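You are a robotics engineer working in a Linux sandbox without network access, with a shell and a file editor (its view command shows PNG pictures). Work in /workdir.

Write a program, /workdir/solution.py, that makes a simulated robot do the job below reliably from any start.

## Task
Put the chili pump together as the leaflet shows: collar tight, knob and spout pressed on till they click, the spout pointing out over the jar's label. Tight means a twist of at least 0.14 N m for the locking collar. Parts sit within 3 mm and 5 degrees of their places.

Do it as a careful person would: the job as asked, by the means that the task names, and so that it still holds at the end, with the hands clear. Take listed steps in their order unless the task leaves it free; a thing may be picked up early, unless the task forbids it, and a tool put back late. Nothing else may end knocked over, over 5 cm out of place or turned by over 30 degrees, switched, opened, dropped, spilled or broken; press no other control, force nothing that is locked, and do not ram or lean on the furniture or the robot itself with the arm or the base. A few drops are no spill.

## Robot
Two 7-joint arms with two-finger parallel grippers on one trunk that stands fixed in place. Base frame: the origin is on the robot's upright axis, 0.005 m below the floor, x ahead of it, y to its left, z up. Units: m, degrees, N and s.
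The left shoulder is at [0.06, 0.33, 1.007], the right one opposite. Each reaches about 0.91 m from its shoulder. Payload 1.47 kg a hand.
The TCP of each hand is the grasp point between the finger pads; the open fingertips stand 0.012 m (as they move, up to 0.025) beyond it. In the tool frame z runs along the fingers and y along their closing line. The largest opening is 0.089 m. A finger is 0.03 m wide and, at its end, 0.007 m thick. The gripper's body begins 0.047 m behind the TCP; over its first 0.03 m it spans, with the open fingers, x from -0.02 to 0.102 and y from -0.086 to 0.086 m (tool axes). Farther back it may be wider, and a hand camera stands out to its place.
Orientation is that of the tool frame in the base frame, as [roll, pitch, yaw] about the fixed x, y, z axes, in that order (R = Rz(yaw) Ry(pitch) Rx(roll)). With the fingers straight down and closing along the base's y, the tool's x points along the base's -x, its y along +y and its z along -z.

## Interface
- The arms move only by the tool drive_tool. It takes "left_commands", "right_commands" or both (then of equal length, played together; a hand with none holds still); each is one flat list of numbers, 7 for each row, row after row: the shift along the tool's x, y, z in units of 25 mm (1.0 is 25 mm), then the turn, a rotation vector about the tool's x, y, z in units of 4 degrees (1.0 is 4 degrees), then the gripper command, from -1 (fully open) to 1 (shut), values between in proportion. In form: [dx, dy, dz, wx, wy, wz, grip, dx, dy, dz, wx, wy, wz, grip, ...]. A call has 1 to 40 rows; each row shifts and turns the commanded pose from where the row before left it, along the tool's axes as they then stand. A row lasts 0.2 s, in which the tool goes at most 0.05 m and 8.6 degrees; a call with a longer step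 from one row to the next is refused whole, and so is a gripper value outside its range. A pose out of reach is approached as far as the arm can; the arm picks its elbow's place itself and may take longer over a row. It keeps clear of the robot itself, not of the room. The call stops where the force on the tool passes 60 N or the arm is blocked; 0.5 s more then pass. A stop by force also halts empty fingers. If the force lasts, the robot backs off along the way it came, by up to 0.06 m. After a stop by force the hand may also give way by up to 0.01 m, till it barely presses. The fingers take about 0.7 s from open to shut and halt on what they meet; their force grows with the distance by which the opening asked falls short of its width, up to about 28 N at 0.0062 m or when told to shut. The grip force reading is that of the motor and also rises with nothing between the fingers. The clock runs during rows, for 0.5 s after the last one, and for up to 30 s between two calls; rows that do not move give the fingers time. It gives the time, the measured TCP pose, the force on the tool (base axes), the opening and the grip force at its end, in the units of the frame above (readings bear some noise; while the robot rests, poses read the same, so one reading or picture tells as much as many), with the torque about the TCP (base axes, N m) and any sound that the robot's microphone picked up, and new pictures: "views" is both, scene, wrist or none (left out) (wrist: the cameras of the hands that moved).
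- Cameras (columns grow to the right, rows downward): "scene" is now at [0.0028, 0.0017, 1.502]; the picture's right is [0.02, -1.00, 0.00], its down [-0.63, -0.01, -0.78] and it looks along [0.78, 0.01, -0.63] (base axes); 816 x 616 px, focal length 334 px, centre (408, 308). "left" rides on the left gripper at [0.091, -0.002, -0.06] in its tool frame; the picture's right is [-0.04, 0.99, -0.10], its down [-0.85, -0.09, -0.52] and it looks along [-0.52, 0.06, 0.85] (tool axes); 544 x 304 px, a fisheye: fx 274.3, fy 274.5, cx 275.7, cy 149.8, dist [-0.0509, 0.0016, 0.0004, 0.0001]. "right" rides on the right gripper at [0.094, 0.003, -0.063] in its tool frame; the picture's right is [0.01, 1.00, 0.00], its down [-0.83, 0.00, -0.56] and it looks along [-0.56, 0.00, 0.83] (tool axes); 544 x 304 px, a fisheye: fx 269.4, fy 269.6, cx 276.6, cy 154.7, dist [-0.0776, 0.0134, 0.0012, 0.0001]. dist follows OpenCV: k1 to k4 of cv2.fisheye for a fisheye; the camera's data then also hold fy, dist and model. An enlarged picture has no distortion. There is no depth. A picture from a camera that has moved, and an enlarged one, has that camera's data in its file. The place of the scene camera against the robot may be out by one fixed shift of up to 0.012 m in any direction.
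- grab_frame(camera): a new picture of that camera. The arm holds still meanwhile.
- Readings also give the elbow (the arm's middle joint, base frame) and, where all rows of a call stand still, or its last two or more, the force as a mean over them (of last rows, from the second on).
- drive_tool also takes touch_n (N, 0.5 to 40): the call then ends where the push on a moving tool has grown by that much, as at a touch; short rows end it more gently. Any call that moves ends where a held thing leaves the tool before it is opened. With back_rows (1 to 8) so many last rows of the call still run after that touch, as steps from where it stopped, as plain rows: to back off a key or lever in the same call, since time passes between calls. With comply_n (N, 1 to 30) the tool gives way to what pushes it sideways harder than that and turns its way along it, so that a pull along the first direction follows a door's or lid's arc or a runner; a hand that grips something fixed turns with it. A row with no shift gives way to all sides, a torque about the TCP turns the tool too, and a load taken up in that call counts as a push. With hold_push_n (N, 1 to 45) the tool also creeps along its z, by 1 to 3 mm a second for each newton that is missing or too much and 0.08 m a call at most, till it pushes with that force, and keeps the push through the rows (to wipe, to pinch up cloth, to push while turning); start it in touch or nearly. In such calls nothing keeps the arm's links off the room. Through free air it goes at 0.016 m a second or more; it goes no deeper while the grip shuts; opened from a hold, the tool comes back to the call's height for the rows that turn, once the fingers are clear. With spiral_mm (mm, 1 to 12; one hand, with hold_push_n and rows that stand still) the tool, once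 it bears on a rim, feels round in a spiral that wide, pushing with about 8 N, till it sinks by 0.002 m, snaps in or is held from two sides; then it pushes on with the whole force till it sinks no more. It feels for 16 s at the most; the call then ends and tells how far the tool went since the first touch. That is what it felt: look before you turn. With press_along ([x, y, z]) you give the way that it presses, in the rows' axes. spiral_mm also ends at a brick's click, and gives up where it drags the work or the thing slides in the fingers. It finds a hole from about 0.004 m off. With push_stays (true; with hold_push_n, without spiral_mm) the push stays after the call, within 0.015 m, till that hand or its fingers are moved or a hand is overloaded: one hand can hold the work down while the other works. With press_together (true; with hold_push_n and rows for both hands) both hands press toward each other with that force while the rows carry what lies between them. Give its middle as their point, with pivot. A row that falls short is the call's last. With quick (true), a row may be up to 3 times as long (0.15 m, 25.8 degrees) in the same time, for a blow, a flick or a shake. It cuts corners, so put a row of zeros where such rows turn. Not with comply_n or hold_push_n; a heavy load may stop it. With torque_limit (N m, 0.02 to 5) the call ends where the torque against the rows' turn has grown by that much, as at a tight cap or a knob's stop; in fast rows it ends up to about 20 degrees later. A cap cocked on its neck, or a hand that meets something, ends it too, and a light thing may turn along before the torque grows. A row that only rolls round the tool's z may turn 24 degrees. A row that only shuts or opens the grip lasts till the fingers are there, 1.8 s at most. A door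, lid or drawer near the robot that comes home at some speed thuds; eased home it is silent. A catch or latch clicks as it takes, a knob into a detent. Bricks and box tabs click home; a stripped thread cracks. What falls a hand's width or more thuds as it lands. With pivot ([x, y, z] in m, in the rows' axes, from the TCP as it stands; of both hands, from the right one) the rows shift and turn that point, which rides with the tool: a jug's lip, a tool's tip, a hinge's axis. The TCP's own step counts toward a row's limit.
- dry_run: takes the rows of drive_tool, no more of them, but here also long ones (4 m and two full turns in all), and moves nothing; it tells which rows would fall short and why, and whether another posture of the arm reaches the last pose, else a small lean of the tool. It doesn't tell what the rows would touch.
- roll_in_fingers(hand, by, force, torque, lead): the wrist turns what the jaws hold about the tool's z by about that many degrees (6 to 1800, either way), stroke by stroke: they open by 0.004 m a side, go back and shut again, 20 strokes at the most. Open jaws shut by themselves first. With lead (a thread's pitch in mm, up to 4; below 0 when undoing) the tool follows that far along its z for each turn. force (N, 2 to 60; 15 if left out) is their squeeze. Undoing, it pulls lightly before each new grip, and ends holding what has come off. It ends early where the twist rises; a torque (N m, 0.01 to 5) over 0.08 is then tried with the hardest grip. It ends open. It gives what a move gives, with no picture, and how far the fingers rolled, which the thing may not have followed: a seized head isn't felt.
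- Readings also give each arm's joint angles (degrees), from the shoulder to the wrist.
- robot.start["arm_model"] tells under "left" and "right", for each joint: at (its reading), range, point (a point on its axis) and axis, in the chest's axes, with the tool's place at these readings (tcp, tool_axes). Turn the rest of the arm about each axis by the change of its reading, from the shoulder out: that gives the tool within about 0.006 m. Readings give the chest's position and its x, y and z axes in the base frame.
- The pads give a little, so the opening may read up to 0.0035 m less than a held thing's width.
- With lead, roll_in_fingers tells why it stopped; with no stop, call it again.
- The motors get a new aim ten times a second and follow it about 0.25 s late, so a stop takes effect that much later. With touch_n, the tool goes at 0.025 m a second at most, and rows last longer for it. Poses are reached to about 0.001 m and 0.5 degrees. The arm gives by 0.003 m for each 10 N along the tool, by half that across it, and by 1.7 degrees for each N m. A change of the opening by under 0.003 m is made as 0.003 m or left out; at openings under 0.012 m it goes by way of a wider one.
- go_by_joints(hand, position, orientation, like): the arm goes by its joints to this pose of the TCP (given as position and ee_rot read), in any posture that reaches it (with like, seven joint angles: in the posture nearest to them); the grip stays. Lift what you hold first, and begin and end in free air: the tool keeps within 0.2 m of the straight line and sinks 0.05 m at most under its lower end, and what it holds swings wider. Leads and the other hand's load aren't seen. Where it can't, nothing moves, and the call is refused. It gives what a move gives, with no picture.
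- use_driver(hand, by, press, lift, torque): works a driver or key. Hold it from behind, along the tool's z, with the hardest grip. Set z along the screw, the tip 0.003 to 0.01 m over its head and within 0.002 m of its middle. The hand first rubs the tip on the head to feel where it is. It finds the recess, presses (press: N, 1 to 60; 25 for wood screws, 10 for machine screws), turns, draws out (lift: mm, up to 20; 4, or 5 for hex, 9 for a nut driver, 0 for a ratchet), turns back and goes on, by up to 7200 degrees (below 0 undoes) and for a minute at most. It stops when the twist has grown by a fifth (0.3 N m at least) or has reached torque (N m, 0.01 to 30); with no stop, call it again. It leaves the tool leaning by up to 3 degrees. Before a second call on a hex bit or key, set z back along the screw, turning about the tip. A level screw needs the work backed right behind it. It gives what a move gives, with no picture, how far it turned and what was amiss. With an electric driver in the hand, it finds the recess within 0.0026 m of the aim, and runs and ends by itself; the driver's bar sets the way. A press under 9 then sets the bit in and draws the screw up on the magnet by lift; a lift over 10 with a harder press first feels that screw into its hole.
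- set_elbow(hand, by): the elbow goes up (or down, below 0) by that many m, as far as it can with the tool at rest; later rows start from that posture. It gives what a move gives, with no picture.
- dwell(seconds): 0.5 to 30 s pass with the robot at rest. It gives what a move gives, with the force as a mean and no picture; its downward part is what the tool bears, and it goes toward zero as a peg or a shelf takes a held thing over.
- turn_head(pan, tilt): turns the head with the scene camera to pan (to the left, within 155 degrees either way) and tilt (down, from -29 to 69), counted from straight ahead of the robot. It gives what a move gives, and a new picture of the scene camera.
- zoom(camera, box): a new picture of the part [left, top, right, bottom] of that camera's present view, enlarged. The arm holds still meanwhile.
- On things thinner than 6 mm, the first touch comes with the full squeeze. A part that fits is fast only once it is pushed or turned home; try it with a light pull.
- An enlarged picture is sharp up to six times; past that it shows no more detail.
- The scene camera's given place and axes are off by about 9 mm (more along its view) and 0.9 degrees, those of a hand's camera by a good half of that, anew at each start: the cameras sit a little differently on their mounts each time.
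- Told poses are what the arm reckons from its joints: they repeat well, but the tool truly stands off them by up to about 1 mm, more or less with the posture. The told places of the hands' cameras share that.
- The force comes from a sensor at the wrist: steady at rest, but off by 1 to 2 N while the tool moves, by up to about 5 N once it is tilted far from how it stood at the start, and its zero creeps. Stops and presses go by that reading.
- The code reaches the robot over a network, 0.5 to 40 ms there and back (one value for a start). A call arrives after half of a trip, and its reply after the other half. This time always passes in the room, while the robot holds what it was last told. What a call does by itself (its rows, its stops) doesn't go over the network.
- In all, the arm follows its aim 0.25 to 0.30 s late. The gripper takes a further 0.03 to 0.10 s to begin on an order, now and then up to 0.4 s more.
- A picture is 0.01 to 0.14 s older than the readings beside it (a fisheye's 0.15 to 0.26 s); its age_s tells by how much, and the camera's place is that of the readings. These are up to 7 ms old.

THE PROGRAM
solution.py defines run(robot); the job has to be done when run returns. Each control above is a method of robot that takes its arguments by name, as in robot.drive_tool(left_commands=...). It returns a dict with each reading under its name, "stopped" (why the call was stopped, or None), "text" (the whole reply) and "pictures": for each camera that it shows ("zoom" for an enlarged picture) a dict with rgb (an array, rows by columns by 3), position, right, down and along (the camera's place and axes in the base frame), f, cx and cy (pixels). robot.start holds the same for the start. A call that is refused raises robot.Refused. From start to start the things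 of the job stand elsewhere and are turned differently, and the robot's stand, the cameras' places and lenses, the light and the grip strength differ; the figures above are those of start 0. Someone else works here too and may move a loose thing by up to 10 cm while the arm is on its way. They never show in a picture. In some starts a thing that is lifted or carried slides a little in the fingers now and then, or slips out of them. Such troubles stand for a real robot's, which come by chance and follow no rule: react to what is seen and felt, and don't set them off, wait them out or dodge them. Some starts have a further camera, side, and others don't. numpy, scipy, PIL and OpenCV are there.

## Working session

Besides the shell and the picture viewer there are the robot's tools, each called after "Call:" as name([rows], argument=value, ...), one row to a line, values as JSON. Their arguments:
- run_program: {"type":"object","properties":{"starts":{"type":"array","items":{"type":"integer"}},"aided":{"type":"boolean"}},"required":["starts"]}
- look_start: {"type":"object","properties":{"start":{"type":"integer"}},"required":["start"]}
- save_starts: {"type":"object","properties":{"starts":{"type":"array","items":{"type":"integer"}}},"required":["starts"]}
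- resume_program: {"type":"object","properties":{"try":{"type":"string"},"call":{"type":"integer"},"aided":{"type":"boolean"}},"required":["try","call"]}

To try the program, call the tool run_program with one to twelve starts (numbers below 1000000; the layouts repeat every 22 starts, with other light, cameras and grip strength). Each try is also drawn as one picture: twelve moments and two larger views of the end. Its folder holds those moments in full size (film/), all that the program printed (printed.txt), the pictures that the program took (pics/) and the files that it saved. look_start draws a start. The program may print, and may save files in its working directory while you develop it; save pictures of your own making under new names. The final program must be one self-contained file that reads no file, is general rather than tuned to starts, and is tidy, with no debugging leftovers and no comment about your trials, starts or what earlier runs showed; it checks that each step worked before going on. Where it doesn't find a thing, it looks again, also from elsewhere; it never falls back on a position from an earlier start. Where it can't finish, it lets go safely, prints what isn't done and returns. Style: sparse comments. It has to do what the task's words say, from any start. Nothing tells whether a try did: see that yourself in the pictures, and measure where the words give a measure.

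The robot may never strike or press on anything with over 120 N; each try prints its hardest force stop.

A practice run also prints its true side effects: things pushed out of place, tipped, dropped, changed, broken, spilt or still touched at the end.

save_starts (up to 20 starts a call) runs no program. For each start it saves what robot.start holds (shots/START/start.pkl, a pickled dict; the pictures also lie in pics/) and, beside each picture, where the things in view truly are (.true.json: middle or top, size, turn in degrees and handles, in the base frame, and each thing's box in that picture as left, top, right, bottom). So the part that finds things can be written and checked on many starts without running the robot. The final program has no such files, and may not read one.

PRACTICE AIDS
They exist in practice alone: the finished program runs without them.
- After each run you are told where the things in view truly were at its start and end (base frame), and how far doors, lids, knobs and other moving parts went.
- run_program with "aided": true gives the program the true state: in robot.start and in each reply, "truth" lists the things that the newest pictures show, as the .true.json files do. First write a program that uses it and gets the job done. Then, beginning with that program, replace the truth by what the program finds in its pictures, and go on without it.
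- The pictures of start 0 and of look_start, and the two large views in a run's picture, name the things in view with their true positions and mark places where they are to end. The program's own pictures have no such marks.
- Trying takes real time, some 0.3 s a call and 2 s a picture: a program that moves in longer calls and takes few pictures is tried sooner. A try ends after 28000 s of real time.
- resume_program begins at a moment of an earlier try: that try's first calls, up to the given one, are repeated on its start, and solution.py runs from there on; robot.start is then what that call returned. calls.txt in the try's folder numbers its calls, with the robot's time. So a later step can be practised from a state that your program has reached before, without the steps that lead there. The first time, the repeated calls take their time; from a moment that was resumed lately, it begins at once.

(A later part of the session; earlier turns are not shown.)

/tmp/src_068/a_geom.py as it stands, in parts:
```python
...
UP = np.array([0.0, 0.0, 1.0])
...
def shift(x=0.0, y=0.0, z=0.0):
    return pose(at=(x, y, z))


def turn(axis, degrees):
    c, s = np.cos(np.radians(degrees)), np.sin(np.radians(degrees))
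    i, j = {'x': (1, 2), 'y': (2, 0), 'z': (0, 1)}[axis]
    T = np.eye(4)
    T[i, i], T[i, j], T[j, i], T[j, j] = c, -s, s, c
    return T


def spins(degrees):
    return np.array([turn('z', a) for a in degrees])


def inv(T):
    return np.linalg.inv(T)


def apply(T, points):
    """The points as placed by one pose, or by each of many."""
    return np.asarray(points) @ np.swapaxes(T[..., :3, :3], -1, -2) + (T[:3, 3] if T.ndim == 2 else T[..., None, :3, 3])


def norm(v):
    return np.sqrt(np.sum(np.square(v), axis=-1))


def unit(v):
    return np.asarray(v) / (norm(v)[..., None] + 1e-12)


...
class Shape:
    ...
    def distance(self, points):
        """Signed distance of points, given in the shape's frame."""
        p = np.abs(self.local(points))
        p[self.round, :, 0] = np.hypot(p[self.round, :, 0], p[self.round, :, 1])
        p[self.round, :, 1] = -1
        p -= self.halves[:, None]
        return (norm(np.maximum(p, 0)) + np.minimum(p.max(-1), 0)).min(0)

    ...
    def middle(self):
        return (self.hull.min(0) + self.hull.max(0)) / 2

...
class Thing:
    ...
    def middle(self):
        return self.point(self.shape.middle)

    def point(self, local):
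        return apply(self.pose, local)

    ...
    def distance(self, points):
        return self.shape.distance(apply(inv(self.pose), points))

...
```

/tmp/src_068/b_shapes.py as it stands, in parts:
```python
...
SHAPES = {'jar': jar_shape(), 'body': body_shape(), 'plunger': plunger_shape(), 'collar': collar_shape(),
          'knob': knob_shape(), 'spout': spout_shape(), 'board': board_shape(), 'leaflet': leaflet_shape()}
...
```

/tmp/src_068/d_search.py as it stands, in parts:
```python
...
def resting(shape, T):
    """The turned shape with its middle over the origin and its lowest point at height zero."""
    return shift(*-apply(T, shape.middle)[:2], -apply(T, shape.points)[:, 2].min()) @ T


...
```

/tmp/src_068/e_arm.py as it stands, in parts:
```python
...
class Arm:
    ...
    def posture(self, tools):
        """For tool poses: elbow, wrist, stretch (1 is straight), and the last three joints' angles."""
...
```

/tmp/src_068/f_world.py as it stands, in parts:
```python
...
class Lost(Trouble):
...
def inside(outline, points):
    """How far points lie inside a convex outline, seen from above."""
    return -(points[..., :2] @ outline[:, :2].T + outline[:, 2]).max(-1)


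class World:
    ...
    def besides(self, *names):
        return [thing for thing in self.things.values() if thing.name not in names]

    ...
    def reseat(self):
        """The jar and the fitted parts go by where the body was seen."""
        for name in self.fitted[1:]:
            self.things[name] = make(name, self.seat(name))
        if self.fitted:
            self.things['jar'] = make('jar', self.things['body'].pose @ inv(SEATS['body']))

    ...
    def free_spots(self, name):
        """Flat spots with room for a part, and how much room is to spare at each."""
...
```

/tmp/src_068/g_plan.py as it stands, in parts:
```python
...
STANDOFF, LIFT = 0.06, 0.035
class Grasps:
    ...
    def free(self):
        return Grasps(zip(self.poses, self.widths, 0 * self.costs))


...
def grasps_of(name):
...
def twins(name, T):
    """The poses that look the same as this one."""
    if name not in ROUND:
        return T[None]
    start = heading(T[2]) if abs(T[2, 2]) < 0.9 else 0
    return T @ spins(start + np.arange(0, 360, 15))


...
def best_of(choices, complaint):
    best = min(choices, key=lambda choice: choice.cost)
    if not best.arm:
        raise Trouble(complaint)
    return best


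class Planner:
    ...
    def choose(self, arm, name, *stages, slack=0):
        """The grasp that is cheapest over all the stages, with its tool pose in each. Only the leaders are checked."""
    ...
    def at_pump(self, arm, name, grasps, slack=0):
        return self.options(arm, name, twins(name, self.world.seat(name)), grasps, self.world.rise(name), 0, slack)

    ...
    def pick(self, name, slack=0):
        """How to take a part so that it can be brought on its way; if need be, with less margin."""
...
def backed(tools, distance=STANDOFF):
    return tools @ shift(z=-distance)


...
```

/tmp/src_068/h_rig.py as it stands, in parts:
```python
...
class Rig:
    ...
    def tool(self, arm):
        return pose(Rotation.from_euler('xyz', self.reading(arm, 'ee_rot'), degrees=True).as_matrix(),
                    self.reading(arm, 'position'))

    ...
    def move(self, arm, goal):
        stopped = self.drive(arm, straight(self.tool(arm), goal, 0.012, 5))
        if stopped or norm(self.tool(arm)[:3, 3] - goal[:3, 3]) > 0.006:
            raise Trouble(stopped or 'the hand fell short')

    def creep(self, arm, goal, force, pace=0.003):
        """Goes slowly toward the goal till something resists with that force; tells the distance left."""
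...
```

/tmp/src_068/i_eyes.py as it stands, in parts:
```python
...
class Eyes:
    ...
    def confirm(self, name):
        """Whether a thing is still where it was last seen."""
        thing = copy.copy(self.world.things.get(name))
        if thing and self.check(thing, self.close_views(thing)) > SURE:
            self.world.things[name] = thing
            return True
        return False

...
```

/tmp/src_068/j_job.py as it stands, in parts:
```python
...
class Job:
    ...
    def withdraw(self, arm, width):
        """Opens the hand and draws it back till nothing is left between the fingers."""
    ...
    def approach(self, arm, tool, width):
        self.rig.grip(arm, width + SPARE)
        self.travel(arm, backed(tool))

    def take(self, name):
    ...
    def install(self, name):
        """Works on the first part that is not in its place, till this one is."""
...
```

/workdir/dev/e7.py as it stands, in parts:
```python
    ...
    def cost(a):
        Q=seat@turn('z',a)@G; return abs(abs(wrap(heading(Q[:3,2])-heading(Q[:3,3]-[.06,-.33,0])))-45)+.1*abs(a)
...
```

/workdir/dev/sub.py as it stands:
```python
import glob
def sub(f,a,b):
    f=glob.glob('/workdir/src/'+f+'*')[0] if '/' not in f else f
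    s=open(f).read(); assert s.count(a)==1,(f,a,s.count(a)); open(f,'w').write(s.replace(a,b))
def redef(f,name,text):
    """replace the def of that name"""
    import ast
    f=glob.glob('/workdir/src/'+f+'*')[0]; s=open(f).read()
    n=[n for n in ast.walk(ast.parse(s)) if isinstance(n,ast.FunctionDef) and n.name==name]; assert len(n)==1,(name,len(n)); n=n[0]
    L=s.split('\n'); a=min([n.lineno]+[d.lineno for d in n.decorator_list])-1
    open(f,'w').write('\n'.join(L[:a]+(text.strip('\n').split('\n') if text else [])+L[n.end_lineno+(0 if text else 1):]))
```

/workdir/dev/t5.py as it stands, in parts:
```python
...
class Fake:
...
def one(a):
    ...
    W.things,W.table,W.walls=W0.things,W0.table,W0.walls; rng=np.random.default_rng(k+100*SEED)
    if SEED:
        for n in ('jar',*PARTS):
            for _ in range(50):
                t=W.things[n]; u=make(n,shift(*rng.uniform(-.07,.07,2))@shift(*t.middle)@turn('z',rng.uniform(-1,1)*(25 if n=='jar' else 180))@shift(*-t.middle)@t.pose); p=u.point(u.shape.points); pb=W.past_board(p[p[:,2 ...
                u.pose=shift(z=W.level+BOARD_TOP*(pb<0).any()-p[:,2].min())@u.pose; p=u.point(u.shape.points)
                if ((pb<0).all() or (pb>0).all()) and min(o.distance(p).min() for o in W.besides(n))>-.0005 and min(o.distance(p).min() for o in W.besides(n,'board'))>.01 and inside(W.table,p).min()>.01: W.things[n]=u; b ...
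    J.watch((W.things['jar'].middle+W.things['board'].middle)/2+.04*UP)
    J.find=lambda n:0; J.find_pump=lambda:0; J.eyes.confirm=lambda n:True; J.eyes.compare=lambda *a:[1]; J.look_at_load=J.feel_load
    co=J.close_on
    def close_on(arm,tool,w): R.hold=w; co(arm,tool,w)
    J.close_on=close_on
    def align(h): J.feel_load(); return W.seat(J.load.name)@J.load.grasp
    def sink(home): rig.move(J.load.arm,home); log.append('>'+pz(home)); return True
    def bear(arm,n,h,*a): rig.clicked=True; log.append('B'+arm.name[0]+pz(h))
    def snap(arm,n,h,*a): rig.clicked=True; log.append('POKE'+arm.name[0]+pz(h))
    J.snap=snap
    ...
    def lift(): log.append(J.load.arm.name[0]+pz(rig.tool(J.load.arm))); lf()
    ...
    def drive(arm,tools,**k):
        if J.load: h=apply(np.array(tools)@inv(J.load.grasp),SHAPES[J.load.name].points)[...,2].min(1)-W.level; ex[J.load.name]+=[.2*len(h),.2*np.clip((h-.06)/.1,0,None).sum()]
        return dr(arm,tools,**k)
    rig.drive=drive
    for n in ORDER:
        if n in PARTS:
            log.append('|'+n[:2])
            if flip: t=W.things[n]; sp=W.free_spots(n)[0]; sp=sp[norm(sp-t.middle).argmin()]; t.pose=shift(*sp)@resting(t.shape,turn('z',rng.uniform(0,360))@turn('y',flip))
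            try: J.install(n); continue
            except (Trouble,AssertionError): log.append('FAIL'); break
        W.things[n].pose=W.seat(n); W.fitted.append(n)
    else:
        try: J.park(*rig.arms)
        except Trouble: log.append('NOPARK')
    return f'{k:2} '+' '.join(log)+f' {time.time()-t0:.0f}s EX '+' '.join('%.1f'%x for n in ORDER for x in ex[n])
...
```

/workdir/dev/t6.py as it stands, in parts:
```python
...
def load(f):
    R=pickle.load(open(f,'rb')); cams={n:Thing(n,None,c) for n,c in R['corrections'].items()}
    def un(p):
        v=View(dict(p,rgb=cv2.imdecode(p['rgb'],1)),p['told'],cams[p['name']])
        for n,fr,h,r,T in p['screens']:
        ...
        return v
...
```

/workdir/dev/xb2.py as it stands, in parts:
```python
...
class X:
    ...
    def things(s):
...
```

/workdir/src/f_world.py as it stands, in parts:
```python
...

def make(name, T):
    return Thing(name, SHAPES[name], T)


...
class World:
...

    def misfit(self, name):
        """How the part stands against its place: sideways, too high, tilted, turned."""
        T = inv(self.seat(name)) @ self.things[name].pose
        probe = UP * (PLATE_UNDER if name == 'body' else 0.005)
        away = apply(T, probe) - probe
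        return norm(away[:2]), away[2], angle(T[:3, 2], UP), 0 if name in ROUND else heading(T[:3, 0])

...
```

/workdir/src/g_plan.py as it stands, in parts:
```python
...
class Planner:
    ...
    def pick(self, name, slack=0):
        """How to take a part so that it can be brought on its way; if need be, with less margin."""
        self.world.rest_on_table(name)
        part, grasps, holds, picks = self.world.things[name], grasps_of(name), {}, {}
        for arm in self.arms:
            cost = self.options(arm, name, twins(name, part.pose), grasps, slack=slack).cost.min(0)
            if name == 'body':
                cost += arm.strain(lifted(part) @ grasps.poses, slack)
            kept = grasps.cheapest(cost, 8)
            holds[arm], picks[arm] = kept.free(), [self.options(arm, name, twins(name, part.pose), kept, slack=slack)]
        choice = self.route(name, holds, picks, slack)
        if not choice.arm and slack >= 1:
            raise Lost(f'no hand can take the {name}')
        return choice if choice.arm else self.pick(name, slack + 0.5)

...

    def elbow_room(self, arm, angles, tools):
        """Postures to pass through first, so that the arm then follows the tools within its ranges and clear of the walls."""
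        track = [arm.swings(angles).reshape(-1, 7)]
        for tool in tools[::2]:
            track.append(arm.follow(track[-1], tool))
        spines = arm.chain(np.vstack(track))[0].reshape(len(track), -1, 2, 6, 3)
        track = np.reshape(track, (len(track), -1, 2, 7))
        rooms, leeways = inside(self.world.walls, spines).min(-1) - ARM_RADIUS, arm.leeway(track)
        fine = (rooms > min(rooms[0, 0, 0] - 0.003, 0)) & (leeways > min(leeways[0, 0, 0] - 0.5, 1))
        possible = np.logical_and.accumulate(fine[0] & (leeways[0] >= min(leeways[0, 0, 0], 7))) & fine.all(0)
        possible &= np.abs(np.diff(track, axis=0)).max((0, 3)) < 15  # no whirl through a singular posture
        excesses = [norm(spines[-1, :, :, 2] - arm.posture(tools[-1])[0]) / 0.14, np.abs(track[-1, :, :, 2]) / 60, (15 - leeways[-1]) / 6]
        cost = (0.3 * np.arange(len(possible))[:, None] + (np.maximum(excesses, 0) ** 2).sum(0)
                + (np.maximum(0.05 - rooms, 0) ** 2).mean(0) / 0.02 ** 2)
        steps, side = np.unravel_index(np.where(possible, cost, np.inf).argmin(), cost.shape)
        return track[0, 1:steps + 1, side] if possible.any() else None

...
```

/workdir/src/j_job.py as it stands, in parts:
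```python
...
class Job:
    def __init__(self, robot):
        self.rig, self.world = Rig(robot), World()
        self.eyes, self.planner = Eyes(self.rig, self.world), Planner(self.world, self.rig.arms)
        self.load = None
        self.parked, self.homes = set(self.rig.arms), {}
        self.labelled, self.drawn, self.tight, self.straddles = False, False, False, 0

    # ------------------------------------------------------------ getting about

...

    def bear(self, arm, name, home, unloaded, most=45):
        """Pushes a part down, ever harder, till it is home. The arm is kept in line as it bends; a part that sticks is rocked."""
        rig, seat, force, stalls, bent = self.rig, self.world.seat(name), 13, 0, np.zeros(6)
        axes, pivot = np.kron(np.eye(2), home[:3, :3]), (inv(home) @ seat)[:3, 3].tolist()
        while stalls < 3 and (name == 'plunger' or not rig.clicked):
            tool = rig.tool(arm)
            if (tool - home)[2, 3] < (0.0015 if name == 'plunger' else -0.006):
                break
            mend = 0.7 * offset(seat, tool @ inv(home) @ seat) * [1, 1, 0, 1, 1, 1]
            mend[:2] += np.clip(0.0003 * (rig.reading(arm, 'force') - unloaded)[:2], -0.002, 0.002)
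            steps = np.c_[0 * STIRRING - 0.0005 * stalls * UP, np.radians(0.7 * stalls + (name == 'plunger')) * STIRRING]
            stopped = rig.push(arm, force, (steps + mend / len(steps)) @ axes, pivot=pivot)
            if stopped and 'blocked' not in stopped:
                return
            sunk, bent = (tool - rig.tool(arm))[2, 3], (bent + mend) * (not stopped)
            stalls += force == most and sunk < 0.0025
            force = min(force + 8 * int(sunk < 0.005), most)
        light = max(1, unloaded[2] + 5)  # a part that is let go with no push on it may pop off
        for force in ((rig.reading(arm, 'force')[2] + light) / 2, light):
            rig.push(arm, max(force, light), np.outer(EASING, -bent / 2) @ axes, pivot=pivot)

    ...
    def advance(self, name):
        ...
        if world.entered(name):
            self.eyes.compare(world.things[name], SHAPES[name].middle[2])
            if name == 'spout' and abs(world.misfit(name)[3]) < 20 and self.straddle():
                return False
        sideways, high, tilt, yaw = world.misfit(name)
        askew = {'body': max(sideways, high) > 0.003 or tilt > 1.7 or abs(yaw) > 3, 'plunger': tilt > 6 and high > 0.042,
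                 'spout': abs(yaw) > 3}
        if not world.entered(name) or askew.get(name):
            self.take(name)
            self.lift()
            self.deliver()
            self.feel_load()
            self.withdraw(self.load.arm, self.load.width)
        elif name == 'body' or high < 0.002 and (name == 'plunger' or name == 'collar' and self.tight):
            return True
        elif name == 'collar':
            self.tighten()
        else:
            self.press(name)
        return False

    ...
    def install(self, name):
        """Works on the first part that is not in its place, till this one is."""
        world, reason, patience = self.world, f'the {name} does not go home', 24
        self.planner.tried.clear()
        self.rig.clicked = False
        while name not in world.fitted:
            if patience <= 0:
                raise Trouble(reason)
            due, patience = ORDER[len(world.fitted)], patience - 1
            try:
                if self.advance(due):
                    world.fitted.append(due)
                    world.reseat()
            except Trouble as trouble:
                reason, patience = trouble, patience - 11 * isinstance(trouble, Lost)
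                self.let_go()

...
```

```bash
cd /workdir/dev && python - <<'E'
exec(open('sub.py').read())
sub('/workdir/dev/t5.py',"""        return dr(arm,tools,**k)
""","""        if J.load:
            e=inside(W.table,apply(np.array(tools)@inv(J.load.grasp),SHAPES[J.load.name].middle[None])[:,0])
            if e.min()<min(e[0]-.015,e[-1]-.015,.07): log.append(f'EDGE{e.min()*100:.0f}(roll{arm.posture(tools[0])[5]:.0f}>{arm.posture(tools[-1])[5]:.0f})')
        return dr(arm,tools,**k)
""")
E
P=body timeout 280 python t5.py | sed 's/ EX.*//'; P=body S=1 timeout 280 python t5.py | sed 's/ EX.*//' | grep -E "EDGE|!|FAIL"
```

```text
 0 |bo l10@-91 >10@116 3s
 1 |bo l10@-86 >10@-25 2s
 2 |bo l10@72 >10@-61 3s
 3 |bo r10@67 >10@100 3s
 4 |bo l40@26 >40@-43 1s
 5 |bo l20@-86 EDGE3(roll72>-49) >20@31 15s
 6 |bo l10@-73 >10@28 3s
 7 |bo l10@-74 >10@47 3s
 8 |bo l0@19 >1@-111 3s
 9 |bo r10@81 [ 0.7  -0.05] l20@-0 >20@-60 21s
10 |bo l20@-27 >20@66 3s
11 |bo r20@95 >20@-35 3s
12 |bo l0@20 >0@108 3s
13 |bo r0@2 EDGE6(roll-71>88) >0@-139 3s
14 |bo l20@-96 >20@-29 1s
15 |bo r21@10 >20@82 1s
16 |bo l20@-72 >20@-111 3s
17 |bo l0@-35 >0@-179 3s
18 |bo r24@40 [ 0.69 -0.37] r40@85 >40@67 25s
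19 |bo r0@8 [ 0.63 -0.07] l10@-45 >10@28 37s
21 |bo l0@6 EDGE5(roll-74>8) >0@146 3s
 2 |bo l40@-89 EDGE4(roll88>33) >40@-24 2s
 5 |bo l0@-76 EDGE3(roll-22>-151) >0@-9 3s
 6 |bo l10@-61 EDGE7(roll-142>-17) >10@-172 3s
 9 |bo l30@-85 EDGE5(roll71>32) >30@-28 11s
14 |bo l20@-91 EDGE5(roll76>19) >20@-32 1s
15 |bo r19@88 EDGE4(roll93>-68) [ 0.72 -0.19] r20@90 EDGE7(roll-92>-59) >20@84 22s
```

```bash
cd /workdir && python - <<'E'
exec(open('/workdir/dev/sub.py').read())
sub('f', """def make(name, T):
""", """class OutOfReach(Lost):
    pass


def make(name, T):
""")
sub('f', """    def misfit(self, name):
""", """    def slid(self, change):
        \"\"\"The world as it would be with the pump slid along the table.\"\"\"
        world = copy.copy(self)
        world.things = dict(self.things, body=make('body', shift(*change) @ self.things['body'].pose))
        world.reseat()
        return world

    def may_slide(self, change):
        \"\"\"Whether the jar would stay on the table and run into nothing.\"\"\"
        track = self.things['jar'].point(SHAPES['jar'].points) + np.linspace(0, 1, 8)[:, None, None] * change
        rooms = np.array([[inside(self.table, points).min() - 0.01] +
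                          [thing.distance(points).min() for thing in self.besides('jar', *self.fitted)] for points in track])
        return (rooms > np.minimum(rooms[0] - 0.001, 0.005)).all()

    def misfit(self, name):
""")
sub('g', """            raise Lost(f'no hand can take the {name}')
""", """            raise OutOfReach(f'no hand can take the {name}')
""")
sub('g', """    def elbow_room(self, arm, angles, tools):
""", """    def access(self, name):
        \"\"\"What it costs, at best, to get a hand onto a part and to hold that part at the pump.\"\"\"
        poses, grasps = twins(name, self.world.things[name].pose), grasps_of(name)
        picks = [self.choose(arm, name, self.options(arm, name, poses, grasps, slack=0.8), slack=0.8) for arm in self.arms]
        return min(pick.cost for pick in picks) + min(self.at_pump(arm, name, grasps).cost.min() for arm in self.arms)

    def room_for(self, name):
        \"\"\"How best to slide the pump out of the way to a part; zero where that is of no help.\"\"\"
        changes = [length * spin[:3, 0] for length in (0.04, 0.07, 0.1) for spin in spins(range(0, 360, 20))]
        return min([np.zeros(3), *filter(self.world.may_slide, changes)],
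                   key=lambda change: Planner(self.world.slid(change), self.arms).access(name) + 20 * norm(change))

    def sliding_grip(self, change):
        name = 'collar' if 'collar' in self.world.fitted else 'body'
        poses, grasps, later = twins(name, self.world.things[name].pose), grasps_of(name), Planner(self.world.slid(change), self.arms)
        choices = []
        for arm in self.arms:
            options = self.options(arm, name, poses, grasps, 0)
            options.cost += later.options(arm, name, shift(*change) @ poses, grasps.free(), 0).cost
            choices.append(self.choose(arm, name, options))
        return best_of(choices, 'no hand can slide the pump')

    def elbow_room(self, arm, angles, tools):
""")
sub('j', """        self.labelled, self.drawn, self.tight, self.straddles = False, False, False, 0
""", """        self.labelled, self.drawn, self.tight, self.straddles = False, False, False, 0
        self.aside = np.zeros(3)  # how far the pump has been slid out of the way
""")
sub('j', """    def bear(self, arm, name, home, unloaded, most=45):
""", """    def slide_pump(self, change):
        world, rig, best = self.world, self.rig, self.planner.sliding_grip(change)
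        arm, grasp = best.arm, inv(world.things['body'].pose) @ best.tools[0]
        self.approach(arm, best.tools[0], best.width)
        if self.eyes.confirm('body'):
            start = world.things['body'].pose @ grasp
            rig.move(arm, backed(start, 0.035))
            self.close_on(arm, start, best.width)
            rig.creep(arm, shift(*change) @ start, 10)
            gone = (rig.tool(arm) - start)[:3, 3] * [1, 1, 0]
            world.things, self.aside = world.slid(gone).things, self.aside + gone
            self.withdraw(arm, best.width)

    def make_room(self, name):
        \"\"\"Slides the pump aside if a part has fallen behind it; tells whether that was of use.\"\"\"
        change = self.planner.room_for(name) if self.world.fitted else np.zeros(3)
        if change.any():
            self.slide_pump(change)
        return change.any()

    def slide_back(self):
        for share in (1, 0.85, 0.7, 0.55):
            if norm(self.aside) > 0.02 and self.world.may_slide(-share * self.aside):
                return self.slide_pump(-share * self.aside)

    def bear(self, arm, name, home, unloaded, most=45):
""")
sub('j', """            self.take(name)
            self.lift()
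""", """            try:
                self.take(name)
            except OutOfReach:
                if self.make_room(name):
                    return False
                raise
            self.lift()
""")
sub('j', """                    world.fitted.append(due)
                    world.reseat()
""", """                    world.fitted.append(due)
                    world.reseat()
                    self.slide_back()
""")
sub('/workdir/dev/t5.py', """            try: J.install(n); continue
""", """            if os.environ.get('BEHIND'):
                j=W.things['jar']; sp=W.free_spots(n)[0]; sh=min((j.at-a.shoulder for a in rig.arms),key=norm)*[1,1,0]; j0=j.at.copy()
                for i in range(300):
                    at=j.at+turn('z',rng.uniform(-35,35))[:3,:3]@unit(sh)*rng.uniform(.07,.12); at[2]=W.level
                    u=make(n,shift(*at)@resting(SHAPES[n],turn('z',rng.uniform(0,360))@turn('y',dict(plunger=90,spout=99).get(n,0))))
                    if min(o.distance(u.point(u.shape.points)).min() for o in W.besides(n))>.002: W.things[n]=u; break
                sl=J.slide_pump
                def slide(c,sl=sl): log.append(f'SLIDE{(c[:2]*100).round()}'); sl(c); R.hold=0
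                J.slide_pump=slide; log.append(f"d{min(norm((u.middle-a.shoulder)[:2]) for a in rig.arms):.2f}")
            try: J.install(n); continue
""")
E
cd dev; BEHIND=1 P=plunger timeout 560 python t5.py | sed 's/ EX.*//'
```

```text
 0 |pl d0.70 l18@24 !THERE IS NO CLEAR WAY !NO HAND CAN TAKE THE P !NO HAND CAN TAKE THE P FAIL 70s
 1 |pl d0.74 SLIDE[-3.  3.] l40@52 [0.67 0.05] r20@90 >70@94 SLIDE[ 3. -3.] 58s
 2 |pl d0.77 SLIDE[-3.  6.] l18@-25 [0.7  0.05] r20@75 >70@5 SLIDE[ 4. -6.] 28s
 3 |pl d0.68 r20@57 >70@115 8s
 4 |pl d0.80 SLIDE[-5.  9.] l25@27 >70@77 SLIDE[ 5. -9.] 29s
 5 |pl d0.69 SLIDE[-1. -7.] l30@-84 [ 0.71 -0.  ] l20@15 >70@-98 SLIDE[1. 7.] 37s
 6 |pl d0.69 SLIDE[-3. -3.] l10@-38 [ 0.65 -0.07] l30@0 >60@72 SLIDE[3. 3.] 41s
 7 |pl d0.73 SLIDE[-3.  6.] l18@44 >80@-105 SLIDE[ 4. -6.] 33s
 8 |pl d0.56 l25@-123 >70@122 6s
 9 |pl d0.79 SLIDE[1. 7.] l30@-6 [ 0.66 -0.01] r20@105 >70@60 SLIDE[-1. -7.] 24s
10 |pl d0.74 SLIDE[-2. 10.] l40@49 [0.71 0.01] r20@90 >70@81 SLIDE[  2. -10.] 29s
11 |pl d0.67 r25@72 >70@-39 8s
12 |pl d0.73 SLIDE[-4. -6.] l25@-76 >70@-102 SLIDE[4. 6.] 32s
13 |pl d0.72 r33@88 >60@112 13s
14 |pl d0.79 SLIDE[-8.  6.] l18@17 >80@77 SLIDE[ 8. -6.] 33s
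15 |pl d0.78 !NO HAND CAN TAKE THE P !NO HAND CAN TAKE THE P FAIL 31s
16 |pl d0.73 r30@63 >60@-20 5s
17 |pl d0.68 l50@39 >40@91 11s
18 |pl d0.74 SLIDE[-1. -7.] l30@-79 >60@-93 SLIDE[1. 7.] 29s
19 |pl d0.77 SLIDE[-5.  4.] l40@35 [ 0.64 -0.02] r20@75 >70@-4 SLIDE[ 5. -4.] 37s
21 |pl d0.69 SLIDE[-2.  3.] l20@76 >70@83 SLIDE[ 2. -3.] 25s
```

```bash
cd /workdir/dev; BEHIND=1 P=knob timeout 200 python t5.py 0 1 2 3 4 5 6 7 8 10 11 12| sed 's/ EX.*//'; BEHIND=1 P=spout timeout 370 python t5.py 0 1 2 3 4 5 6 7 8 10 11 12 | sed 's/ EX.*//'
```

```text
 0 |kn d0.70 r30@59 >30@41 POKEl7@-30 2s
 1 |kn d0.74 SLIDE[-3.  3.] l30@52 >30@-41 POKEl7@-0 SLIDE[ 3. -3.] 23s
 2 |kn d0.73 SLIDE[-3.  6.] l10@-37 >10@-10 POKEl7@-0 SLIDE[ 4. -6.] 18s
 3 |kn d0.66 r50@93 EDGE0(roll-122>-109) >50@115 POKEl7@-30 4s
 4 |kn d0.77 SLIDE[-3.  6.] l30@16 >30@2 POKEl7@-0 SLIDE[ 4. -6.] 16s
 5 |kn d0.69 SLIDE[-2. -3.] l30@-84 >30@-113 POKEl7@-0 SLIDE[2. 3.] 23s
 6 |kn d0.70 SLIDE[-4. -1.] l20@-92 >20@-18 POKEl7@-30 SLIDE[4. 1.] 18s
 7 |kn d0.73 SLIDE[-3.  6.] l20@39 >20@-15 POKEl7@-30 SLIDE[ 4. -6.] 19s
 8 |kn d0.58 SLIDE[ 1. -4.] l50@-54 !THERE IS NO CLEAR WAY [0.61 0.51] !NO HAND CAN TAKE THE K !NO HAND CAN TAKE THE K FAIL 56s
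10 |kn d0.74 SLIDE[1. 7.] l30@34 >30@-24 POKEl7@-0 SLIDE[-1. -7.] 14s
11 |kn d0.67 r30@112 >30@96 POKEl7@-30 5s
12 |kn d0.73 SLIDE[-1.  7.] l10@23 >10@-11 POKEl7@-0 SLIDE[ 1. -7.] 19s
 0 |sp d0.70 l19@51 !THERE IS NO CLEAR WAY !NO HAND CAN TAKE THE S !NO HAND CAN TAKE THE S FAIL 93s
 1 |sp d0.72 l33@41 !THERE IS NO CLEAR WAY [0.82 0.09] !NO HAND CAN TAKE THE S !NO HAND CAN TAKE THE S FAIL 97smultiprocessing.pool.RemoteTraceback: 
"""
Traceback (most recent call last):
  File "/workdir/dev/t5.py", line 79, in one
    try: J.install(n); continue
         ~~~~~~~~~^^^
  File "/workdir/src/j_job.py", line 605, in install
    if self.advance(due):
       ~~~~~~~~~~~~^^^^^
  File "/workdir/dev/t5.py", line 55, in advance
    try: R.hold=0; return adv(n)
                          ~~~^^^
  File "/workdir/src/j_job.py", line 551, in advance
    if self.snapped(name):
       ~~~~~~~~~~~~^^^^^^
  File "/workdir/src/j_job.py", line 543, in snapped
    if self.eyes.sees_in_place(name) and self.world.misfit(name)[2] > 3:
       ~~~~~~~~~~~~~~~~~~~~~~~^^^^^^
  File "/workdir/src/i_eyes.py", line 262, in sees_in_place
    return bool(views) and agreement(part, views, world.besides()) > LIKELY
                           ~~~~~~~~~^^^^^^^^^^^^^^^^^^^^^^^^^^^^^^
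  File "/workdir/src/c_fit.py", line 102, in agreement
    expected, met = sum(view.support(thing, others) for view in views)
                    ~~~^^^^^^^^^^^^^^^^^^^^^^^^^^^^^^^^^^^^^^^^^^^^^^^
  File "/workdir/src/c_fit.py", line 102, in <genexpr>
    expected, met = sum(view.support(thing, others) for view in views)
                        ^^^^^^^^^^^^
AttributeError: 'int' object has no attribute 'support'
"""

The above exception was the direct cause of the following exception:

Traceback (most recent call last):
  File "/workdir/dev/t5.py", line 91, in <module>
    for o in P.imap(one,[(k,int(os.environ.get('F',0))) for k in [int(a) for a in sys.argv[1:]] or [k for k in range(22) if os.path.exists(f'../rec/w{k}.pkl')]]): print(o,flush=True)
             ~~~~~~^^^^^^^^^^^^^^^^^^^^^^^^^^^^^^^^^^^^^^^^^^^^^^^^^^^^^^^^^^^^^^^^^^^^^^^^^^^^^^^^^^^^^^^^^^^^^^^^^^^^^^^^^^^^^^^^^^^^^^^^^^^^^^^^^^^^^^^^^^^^^^
AttributeError: 'int' object has no attribute 'support'
```

```bash
cd /workdir && python - <<'E'
exec(open('/workdir/dev/sub.py').read())
sub('f', """class OutOfReach(Lost):
    pass


""", "")
sub('g', "raise OutOfReach(f'no hand can take", "raise Lost(f'no hand can take")
sub('j', """            try:
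                self.take(name)
            except OutOfReach:
                if self.make_room(name):
                    return False
                raise
            self.lift()
""", """            if self.make_room(name):
                return False
            self.take(name)
            self.lift()
""")
redef('j', 'make_room', '''
    def make_room(self, name):
        """Slides the pump aside if a part has fallen behind it; tells whether it went about that."""
        change = self.planner.room_for(name) if self.slides < 3 and self.world.behind_pump(name) else np.zeros(3)
        if change.any():
            self.slides += 1
            self.slide_pump(change)
        return change.any()
''')
sub('j', """        self.aside = np.zeros(3)  # how far the pump has been slid out of the way
""", """        self.slides, self.aside = 0, np.zeros(3)  # how often and how far the pump has been slid out of the way
""")
sub('f', """    def slid(self, change):
""", """    def behind_pump(self, name):
        jar = self.things['jar']
        away = self.things[name].middle - jar.middle
        return bool(self.fitted) and away[2] < 0 and norm(away[:2]) < 0.2 and away[:2] @ jar.at[:2] > 0

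    def slid(self, change):
""")
redef('g', 'access', '''
    def access(self, name):
        """What it costs, at best, to take a part, to draw it in past the jar and to hold it at the pump."""
        part, grasps, picks = self.world.things[name], grasps_of(name), []
        for arm in self.arms:
            drawn = part.point(part.shape.points) + 0.03 * unit((arm.shoulder - part.at) * [1, 1, 0]) + LIFT * UP
            choice = self.choose(arm, name, self.options(arm, name, twins(name, part.pose), grasps, slack=0.8), slack=0.8)
            picks.append(choice.cost + 3 * (self.world.things['jar'].distance(drawn).min() < 0.01))
        return min(picks) + min(self.at_pump(arm, name, grasps).cost.min() for arm in self.arms)
''')
redef('g', 'room_for', '''
    def room_for(self, name):
        """How best to slide the pump out of the way to a part; zero where that is not worth it."""
        best, least = np.zeros(3), self.access(name)
        for length, spin in itertools.product((0.04, 0.07, 0.1), spins(range(0, 360, 20))):
            change, effort = length * spin[:3, 0], 1.5 + 15 * length
            if effort < least and self.world.may_slide(change):
                cost = effort + Planner(self.world.slid(change), self.arms).access(name)
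                if cost < least:
                    best, least = change, cost
        return best
''')
sub('/workdir/dev/t5.py', "J.eyes.compare=lambda *a:[1];", "J.eyes.compare=lambda *a:[1]; J.eyes.sees_in_place=lambda n:False;")
E
cd dev; BEHIND=1 P=plunger timeout 400 python t5.py 0 1 2 3 5 8 11 13 15 16 17 21 | sed 's/ EX.*//'; BEHIND=1 P=knob timeout 150 python t5.py 0 1 3 8 11 12| sed 's/ EX.*//'
```

```text
 0 |pl d0.70 SLIDE[-3.  3.] l10@-31 [0.65 0.05] r20@90 >70@101 SLIDE[ 3. -3.] 21s
 1 |pl d0.74 SLIDE[-3.  3.] l40@52 [0.67 0.05] r20@90 >70@94 SLIDE[ 3. -3.] 51s
 2 |pl d0.77 SLIDE[-3.  6.] l18@-25 [0.7  0.05] r20@75 >70@5 SLIDE[ 4. -6.] 16s
 3 |pl d0.68 SLIDE[-1.  4.] r20@57 >70@115 SLIDE[ 1. -4.] 8s
 5 |pl d0.69 SLIDE[-1. -7.] SLIDE[ 9. -3.] l25@-30 >70@-83 SLIDE[-8. 10.] 19s
 8 |pl d0.56 SLIDE[-3.  6.] l50@-87 >40@152 SLIDE[ 4. -6.] 13s
11 |pl d0.67 r25@72 >70@-39 9s
13 |pl d0.72 SLIDE[-1.  7.] r25@77 >70@112 SLIDE[ 1. -7.] 12s
15 |pl d0.78 !NO HAND CAN TAKE THE P !NO HAND CAN TAKE THE P FAIL 30s
16 |pl d0.73 SLIDE[-4.  1.] r20@63 >70@-20 SLIDE[ 4. -1.] 13s
17 |pl d0.68 SLIDE[-2.  3.] l20@39 >70@-89 SLIDE[ 2. -3.] 9s
21 |pl d0.69 SLIDE[-2.  3.] l20@76 >70@83 SLIDE[ 2. -3.] 8s
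 0 |kn d0.70 r30@59 >30@41 POKEl7@-30 2s
 1 |kn d0.74 SLIDE[-3.  3.] l30@52 >30@-41 POKEl7@-0 SLIDE[ 3. -3.] 17s
 3 |kn d0.66 r50@93 EDGE0(roll-122>-109) >50@115 POKEl7@-30 4s
 8 |kn d0.58 SLIDE[ 1. -4.] l50@-54 !THERE IS NO CLEAR WAY [0.61 0.51] !NO HAND CAN TAKE THE K !NO HAND CAN TAKE THE K FAIL 57s
11 |kn d0.67 r30@112 >30@96 POKEl7@-30 6s
12 |kn d0.73 SLIDE[-1.  7.] l10@23 >10@-11 POKEl7@-0 SLIDE[ 1. -7.] 14s
```

```bash
cd /workdir/dev; BEHIND=1 P=spout timeout 450 python t5.py 0 1 2 3 5 6 8 10 | sed 's/ EX.*//'; BEHIND=1 P=collar timeout 120 python t5.py 1 2 6 7 10 12 | sed 's/ EX.*//'; cat drop.py | head -30
```

```text
 0 |sp d0.70 SLIDE[-1.  7.] l15@54 [0.62 0.01] r31@-45 [ 0.63 -0.42] TOP r1@-105 [0.64 0.01] l29@30 >70@-64 Bl10@-153 SLIDE[ 1. -7.] 66s
 1 |sp d0.72 SLIDE[-2.  3.] l9@14 !THERE IS NO CLEAR WAY [0.75 0.08] !NO HAND CAN TAKE THE S !NO HAND CAN TAKE THE S FAIL 103s
 2 |sp d0.73 SLIDE[-2. 10.] l15@18 [0.79 0.11] l29@30 EDGE2(roll-52>-36) >70@-40 Bl20@50 SLIDE[  2. -10.] 23s
 3 |sp d0.73 SLIDE[-2. -3.] l30@-98 [0.69 0.25] l11@-15 EDGE7(roll10>-53) [ 0.55 -0.16] r29@180 >70@100 Br0@-4 SLIDE[2. 3.] 66s
 5 |sp d0.69 SLIDE[-2. -3.] l15@-90 [0.7  0.01] r29@75 >70@-8 LAG5 Bl20@80 SLIDE[2. 3.] 32s
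 6 |sp d0.72 SLIDE[-3.  6.] l15@23 [0.62 0.04] r31@-30 [ 0.62 -0.38] TOP r29@75 EDGE4(roll-66>-52) >70@27 Bl20@-63 SLIDE[ 4. -6.] 45s
 8 |sp d0.57 SLIDE[-3.  6.] l15@78 [ 0.67 -0.05] r31@90 [ 0.7  -0.18] TOP r9@120 [ 0.73 -0.06] l59@15 >40@16 Bl20@-74 SLIDE[ 4. -6.] 50s
10 |sp d0.76 SLIDE[-2. 10.] SLIDE[4. 6.] l29@-27 >70@66 Bl5@-24 SLIDE[ -2. -16.] 22s
 1 |co d0.74 SLIDE[-3.  3.] l30@52 >30@-116 l-165 SLIDE[ 3. -3.] 31s
 2 |co d0.73 SLIDE[-3.  6.] l20@38 >20@-10 l-165 SLIDE[ 4. -6.] 23s
 6 |co d0.70 SLIDE[-4. -1.] l30@-85 >30@-108 l-165 SLIDE[4. 1.] 20s
 7 |co d0.73 SLIDE[-3.  6.] l20@39 >20@-15 l-165 SLIDE[ 4. -6.] 24s
10 |co d0.76 SLIDE[-1. -7.] l30@-57 >30@-55 l-165 SLIDE[1. 7.] 22s
12 |co d0.73 SLIDE[-1.  7.] l10@23 >10@-11 l-165 SLIDE[ 1. -7.] 23s


# ======== dev: let parts fall on their way to the pump
_DROPS = dict(body=0, plunger=1, collar=1, knob=1, spout=1)
_travel = Job.travel; _drive = Rig.drive
def travel(self, arm, goal, *a):
    L = self.load
    _D['drop'] = bool(L and L.arm is arm and _DROPS[L.name] and norm(((goal @ inv(L.grasp)) - self.world.seat(L.name))[:2, 3]) < .01)
    try: return _travel(self, arm, goal, *a)
    finally: _D['drop'] = False
def drive(self, arm, tools, **k):
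    if _D.get('drop'):
        j = _D['job']; L = j.load; _D['drop'] = False; _DROPS[L.name] -= 1
        rng = np.random.default_rng(int(self.state['time_s'] * 10)); z = (np.array(tools) @ inv(L.grasp))[:, 2, 3] - j.world.level
        n = rng.choice(np.r_[np.flatnonzero(z > .05), len(z) - 1][:-3 if (z > .05).sum() > 4 else None])
        _drive(self, arm, tools[:n + 1]); self.grip(arm, L.width + .006); self.rows(arm, np.zeros((5, 6))); self.grip(arm, 0); _log('DROPPED', L.name, z[n].round(3))
        return 'the held thing left the tool'
    return _drive(self, arm, tools, **k)
Job.travel, Rig.drive = travel, drive
```

```bash
cd /workdir; ls; cmp solution.py /tmp/final_068.py && echo same; diff -r src /tmp/src_068 | head -400; ls dev
```

```text
__pycache__
dev
pics
rec
runs
shots
solution.py
src
start0
view
same
diff -r src/f_world.py /tmp/src_068/f_world.py
76,94d75
<     def behind_pump(self, name):
<         jar = self.things['jar']
<         away = self.things[name].middle - jar.middle
<         return bool(self.fitted) and away[2] < 0 and norm(away[:2]) < 0.2 and away[:2] @ jar.at[:2] > 0
< 
<     def slid(self, change):
<         """The world as it would be with the pump slid along the table."""
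<         world = copy.copy(self)
<         world.things = dict(self.things, body=make('body', shift(*change) @ self.things['body'].pose))
<         world.reseat()
<         return world
< 
<     def may_slide(self, change):
<         """Whether the jar would stay on the table and run into nothing."""
<         track = self.things['jar'].point(SHAPES['jar'].points) + np.linspace(0, 1, 8)[:, None, None] * change
<         rooms = np.array([[inside(self.table, points).min() - 0.01] +
<                           [thing.distance(points).min() for thing in self.besides('jar', *self.fitted)] for points in track])
<         return (rooms > np.minimum(rooms[0] - 0.001, 0.005)).all()
< 
diff -r src/g_plan.py /tmp/src_068/g_plan.py
233,262d232
<     def access(self, name):
<         """What it costs, at best, to take a part, to draw it in past the jar and to hold it at the pump."""
<         part, grasps, picks = self.world.things[name], grasps_of(name), []
<         for arm in self.arms:
<             drawn = part.point(part.shape.points) + 0.03 * unit((arm.shoulder - part.at) * [1, 1, 0]) + LIFT * UP
<             choice = self.choose(arm, name, self.options(arm, name, twins(name, part.pose), grasps, slack=0.8), slack=0.8)
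<             picks.append(choice.cost + 3 * (self.world.things['jar'].distance(drawn).min() < 0.01))
<         return min(picks) + min(self.at_pump(arm, name, grasps).cost.min() for arm in self.arms)
< 
<     def room_for(self, name):
<         """How best to slide the pump out of the way to a part; zero where that is not worth it."""
<         best, least = np.zeros(3), self.access(name)
<         for length, spin in itertools.product((0.04, 0.07, 0.1), spins(range(0, 360, 20))):
<             change, effort = length * spin[:3, 0], 1.5 + 15 * length
<             if effort < least and self.world.may_slide(change):
<                 cost = effort + Planner(self.world.slid(change), self.arms).access(name)
<                 if cost < least:
<                     best, least = change, cost
<         return best
< 
<     def sliding_grip(self, change):
<         name = 'collar' if 'collar' in self.world.fitted else 'body'
<         poses, grasps, later = twins(name, self.world.things[name].pose), grasps_of(name), Planner(self.world.slid(change), self.arms)
<         choices = []
<         for arm in self.arms:
<             options = self.options(arm, name, poses, grasps, 0)
<             options.cost += later.options(arm, name, shift(*change) @ poses, grasps.free(), 0).cost
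<             choices.append(self.choose(arm, name, options))
<         return best_of(choices, 'no hand can slide the pump')
< 
diff -r src/j_job.py /tmp/src_068/j_job.py
27d26
<         self.slides, self.aside = 0, np.zeros(3)  # how often and how far the pump has been slid out of the way
362,387d360
<     def slide_pump(self, change):
<         world, rig, best = self.world, self.rig, self.planner.sliding_grip(change)
<         arm, grasp = best.arm, inv(world.things['body'].pose) @ best.tools[0]
<         self.approach(arm, best.tools[0], best.width)
<         if self.eyes.confirm('body'):
<             start = world.things['body'].pose @ grasp
<             rig.move(arm, backed(start, 0.035))
<             self.close_on(arm, start, best.width)
<             rig.creep(arm, shift(*change) @ start, 10)
<             gone = (rig.tool(arm) - start)[:3, 3] * [1, 1, 0]
<             world.things, self.aside = world.slid(gone).things, self.aside + gone
<             self.withdraw(arm, best.width)
< 
<     def make_room(self, name):
<         """Slides the pump aside if a part has fallen behind it; tells whether it went about that."""
<         change = self.planner.room_for(name) if self.slides < 3 and self.world.behind_pump(name) else np.zeros(3)
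<         if change.any():
<             self.slides += 1
<             self.slide_pump(change)
<         return change.any()
< 
<     def slide_back(self):
<         for share in (1, 0.85, 0.7, 0.55):
<             if norm(self.aside) > 0.02 and self.world.may_slide(-share * self.aside):
<                 return self.slide_pump(-share * self.aside)
< 
566,567d538
<             if self.make_room(name):
<                 return False
606d576
<                     self.slide_back()
askew.py
debug.py
drop.py
dropb.py
drops.py
e1.py
e2.py
e3.py
e4.py
e5.py
e6.py
e7.py
ends.py
errs.py
ex.sh
fing.pkl
fing.py
fing2.py
geo.py
insp.py
kk.py
l.sh
lib.py
light.py
light2.py
mk.sh
mont.py
mounts.pkl
nip.py
p.sh
pop.py
rec.py
rec2.py
replay.py
repop.py
s.sh
sub.py
t1.py
t10.py
t11.py
t12.py
t13.py
t2.py
t3.py
t4.py
t5.py
t6.py
t7.py
t8.py
t9.py
tab.py
tail.py
v.sh
why.py
x1.py
x2.py
x3.py
x4.py
x5.py
x6.py
x7.py
x8.py
x9.py
xb2.py
xbase.py
y1.py
y2.py
y3.py
z1.py
```

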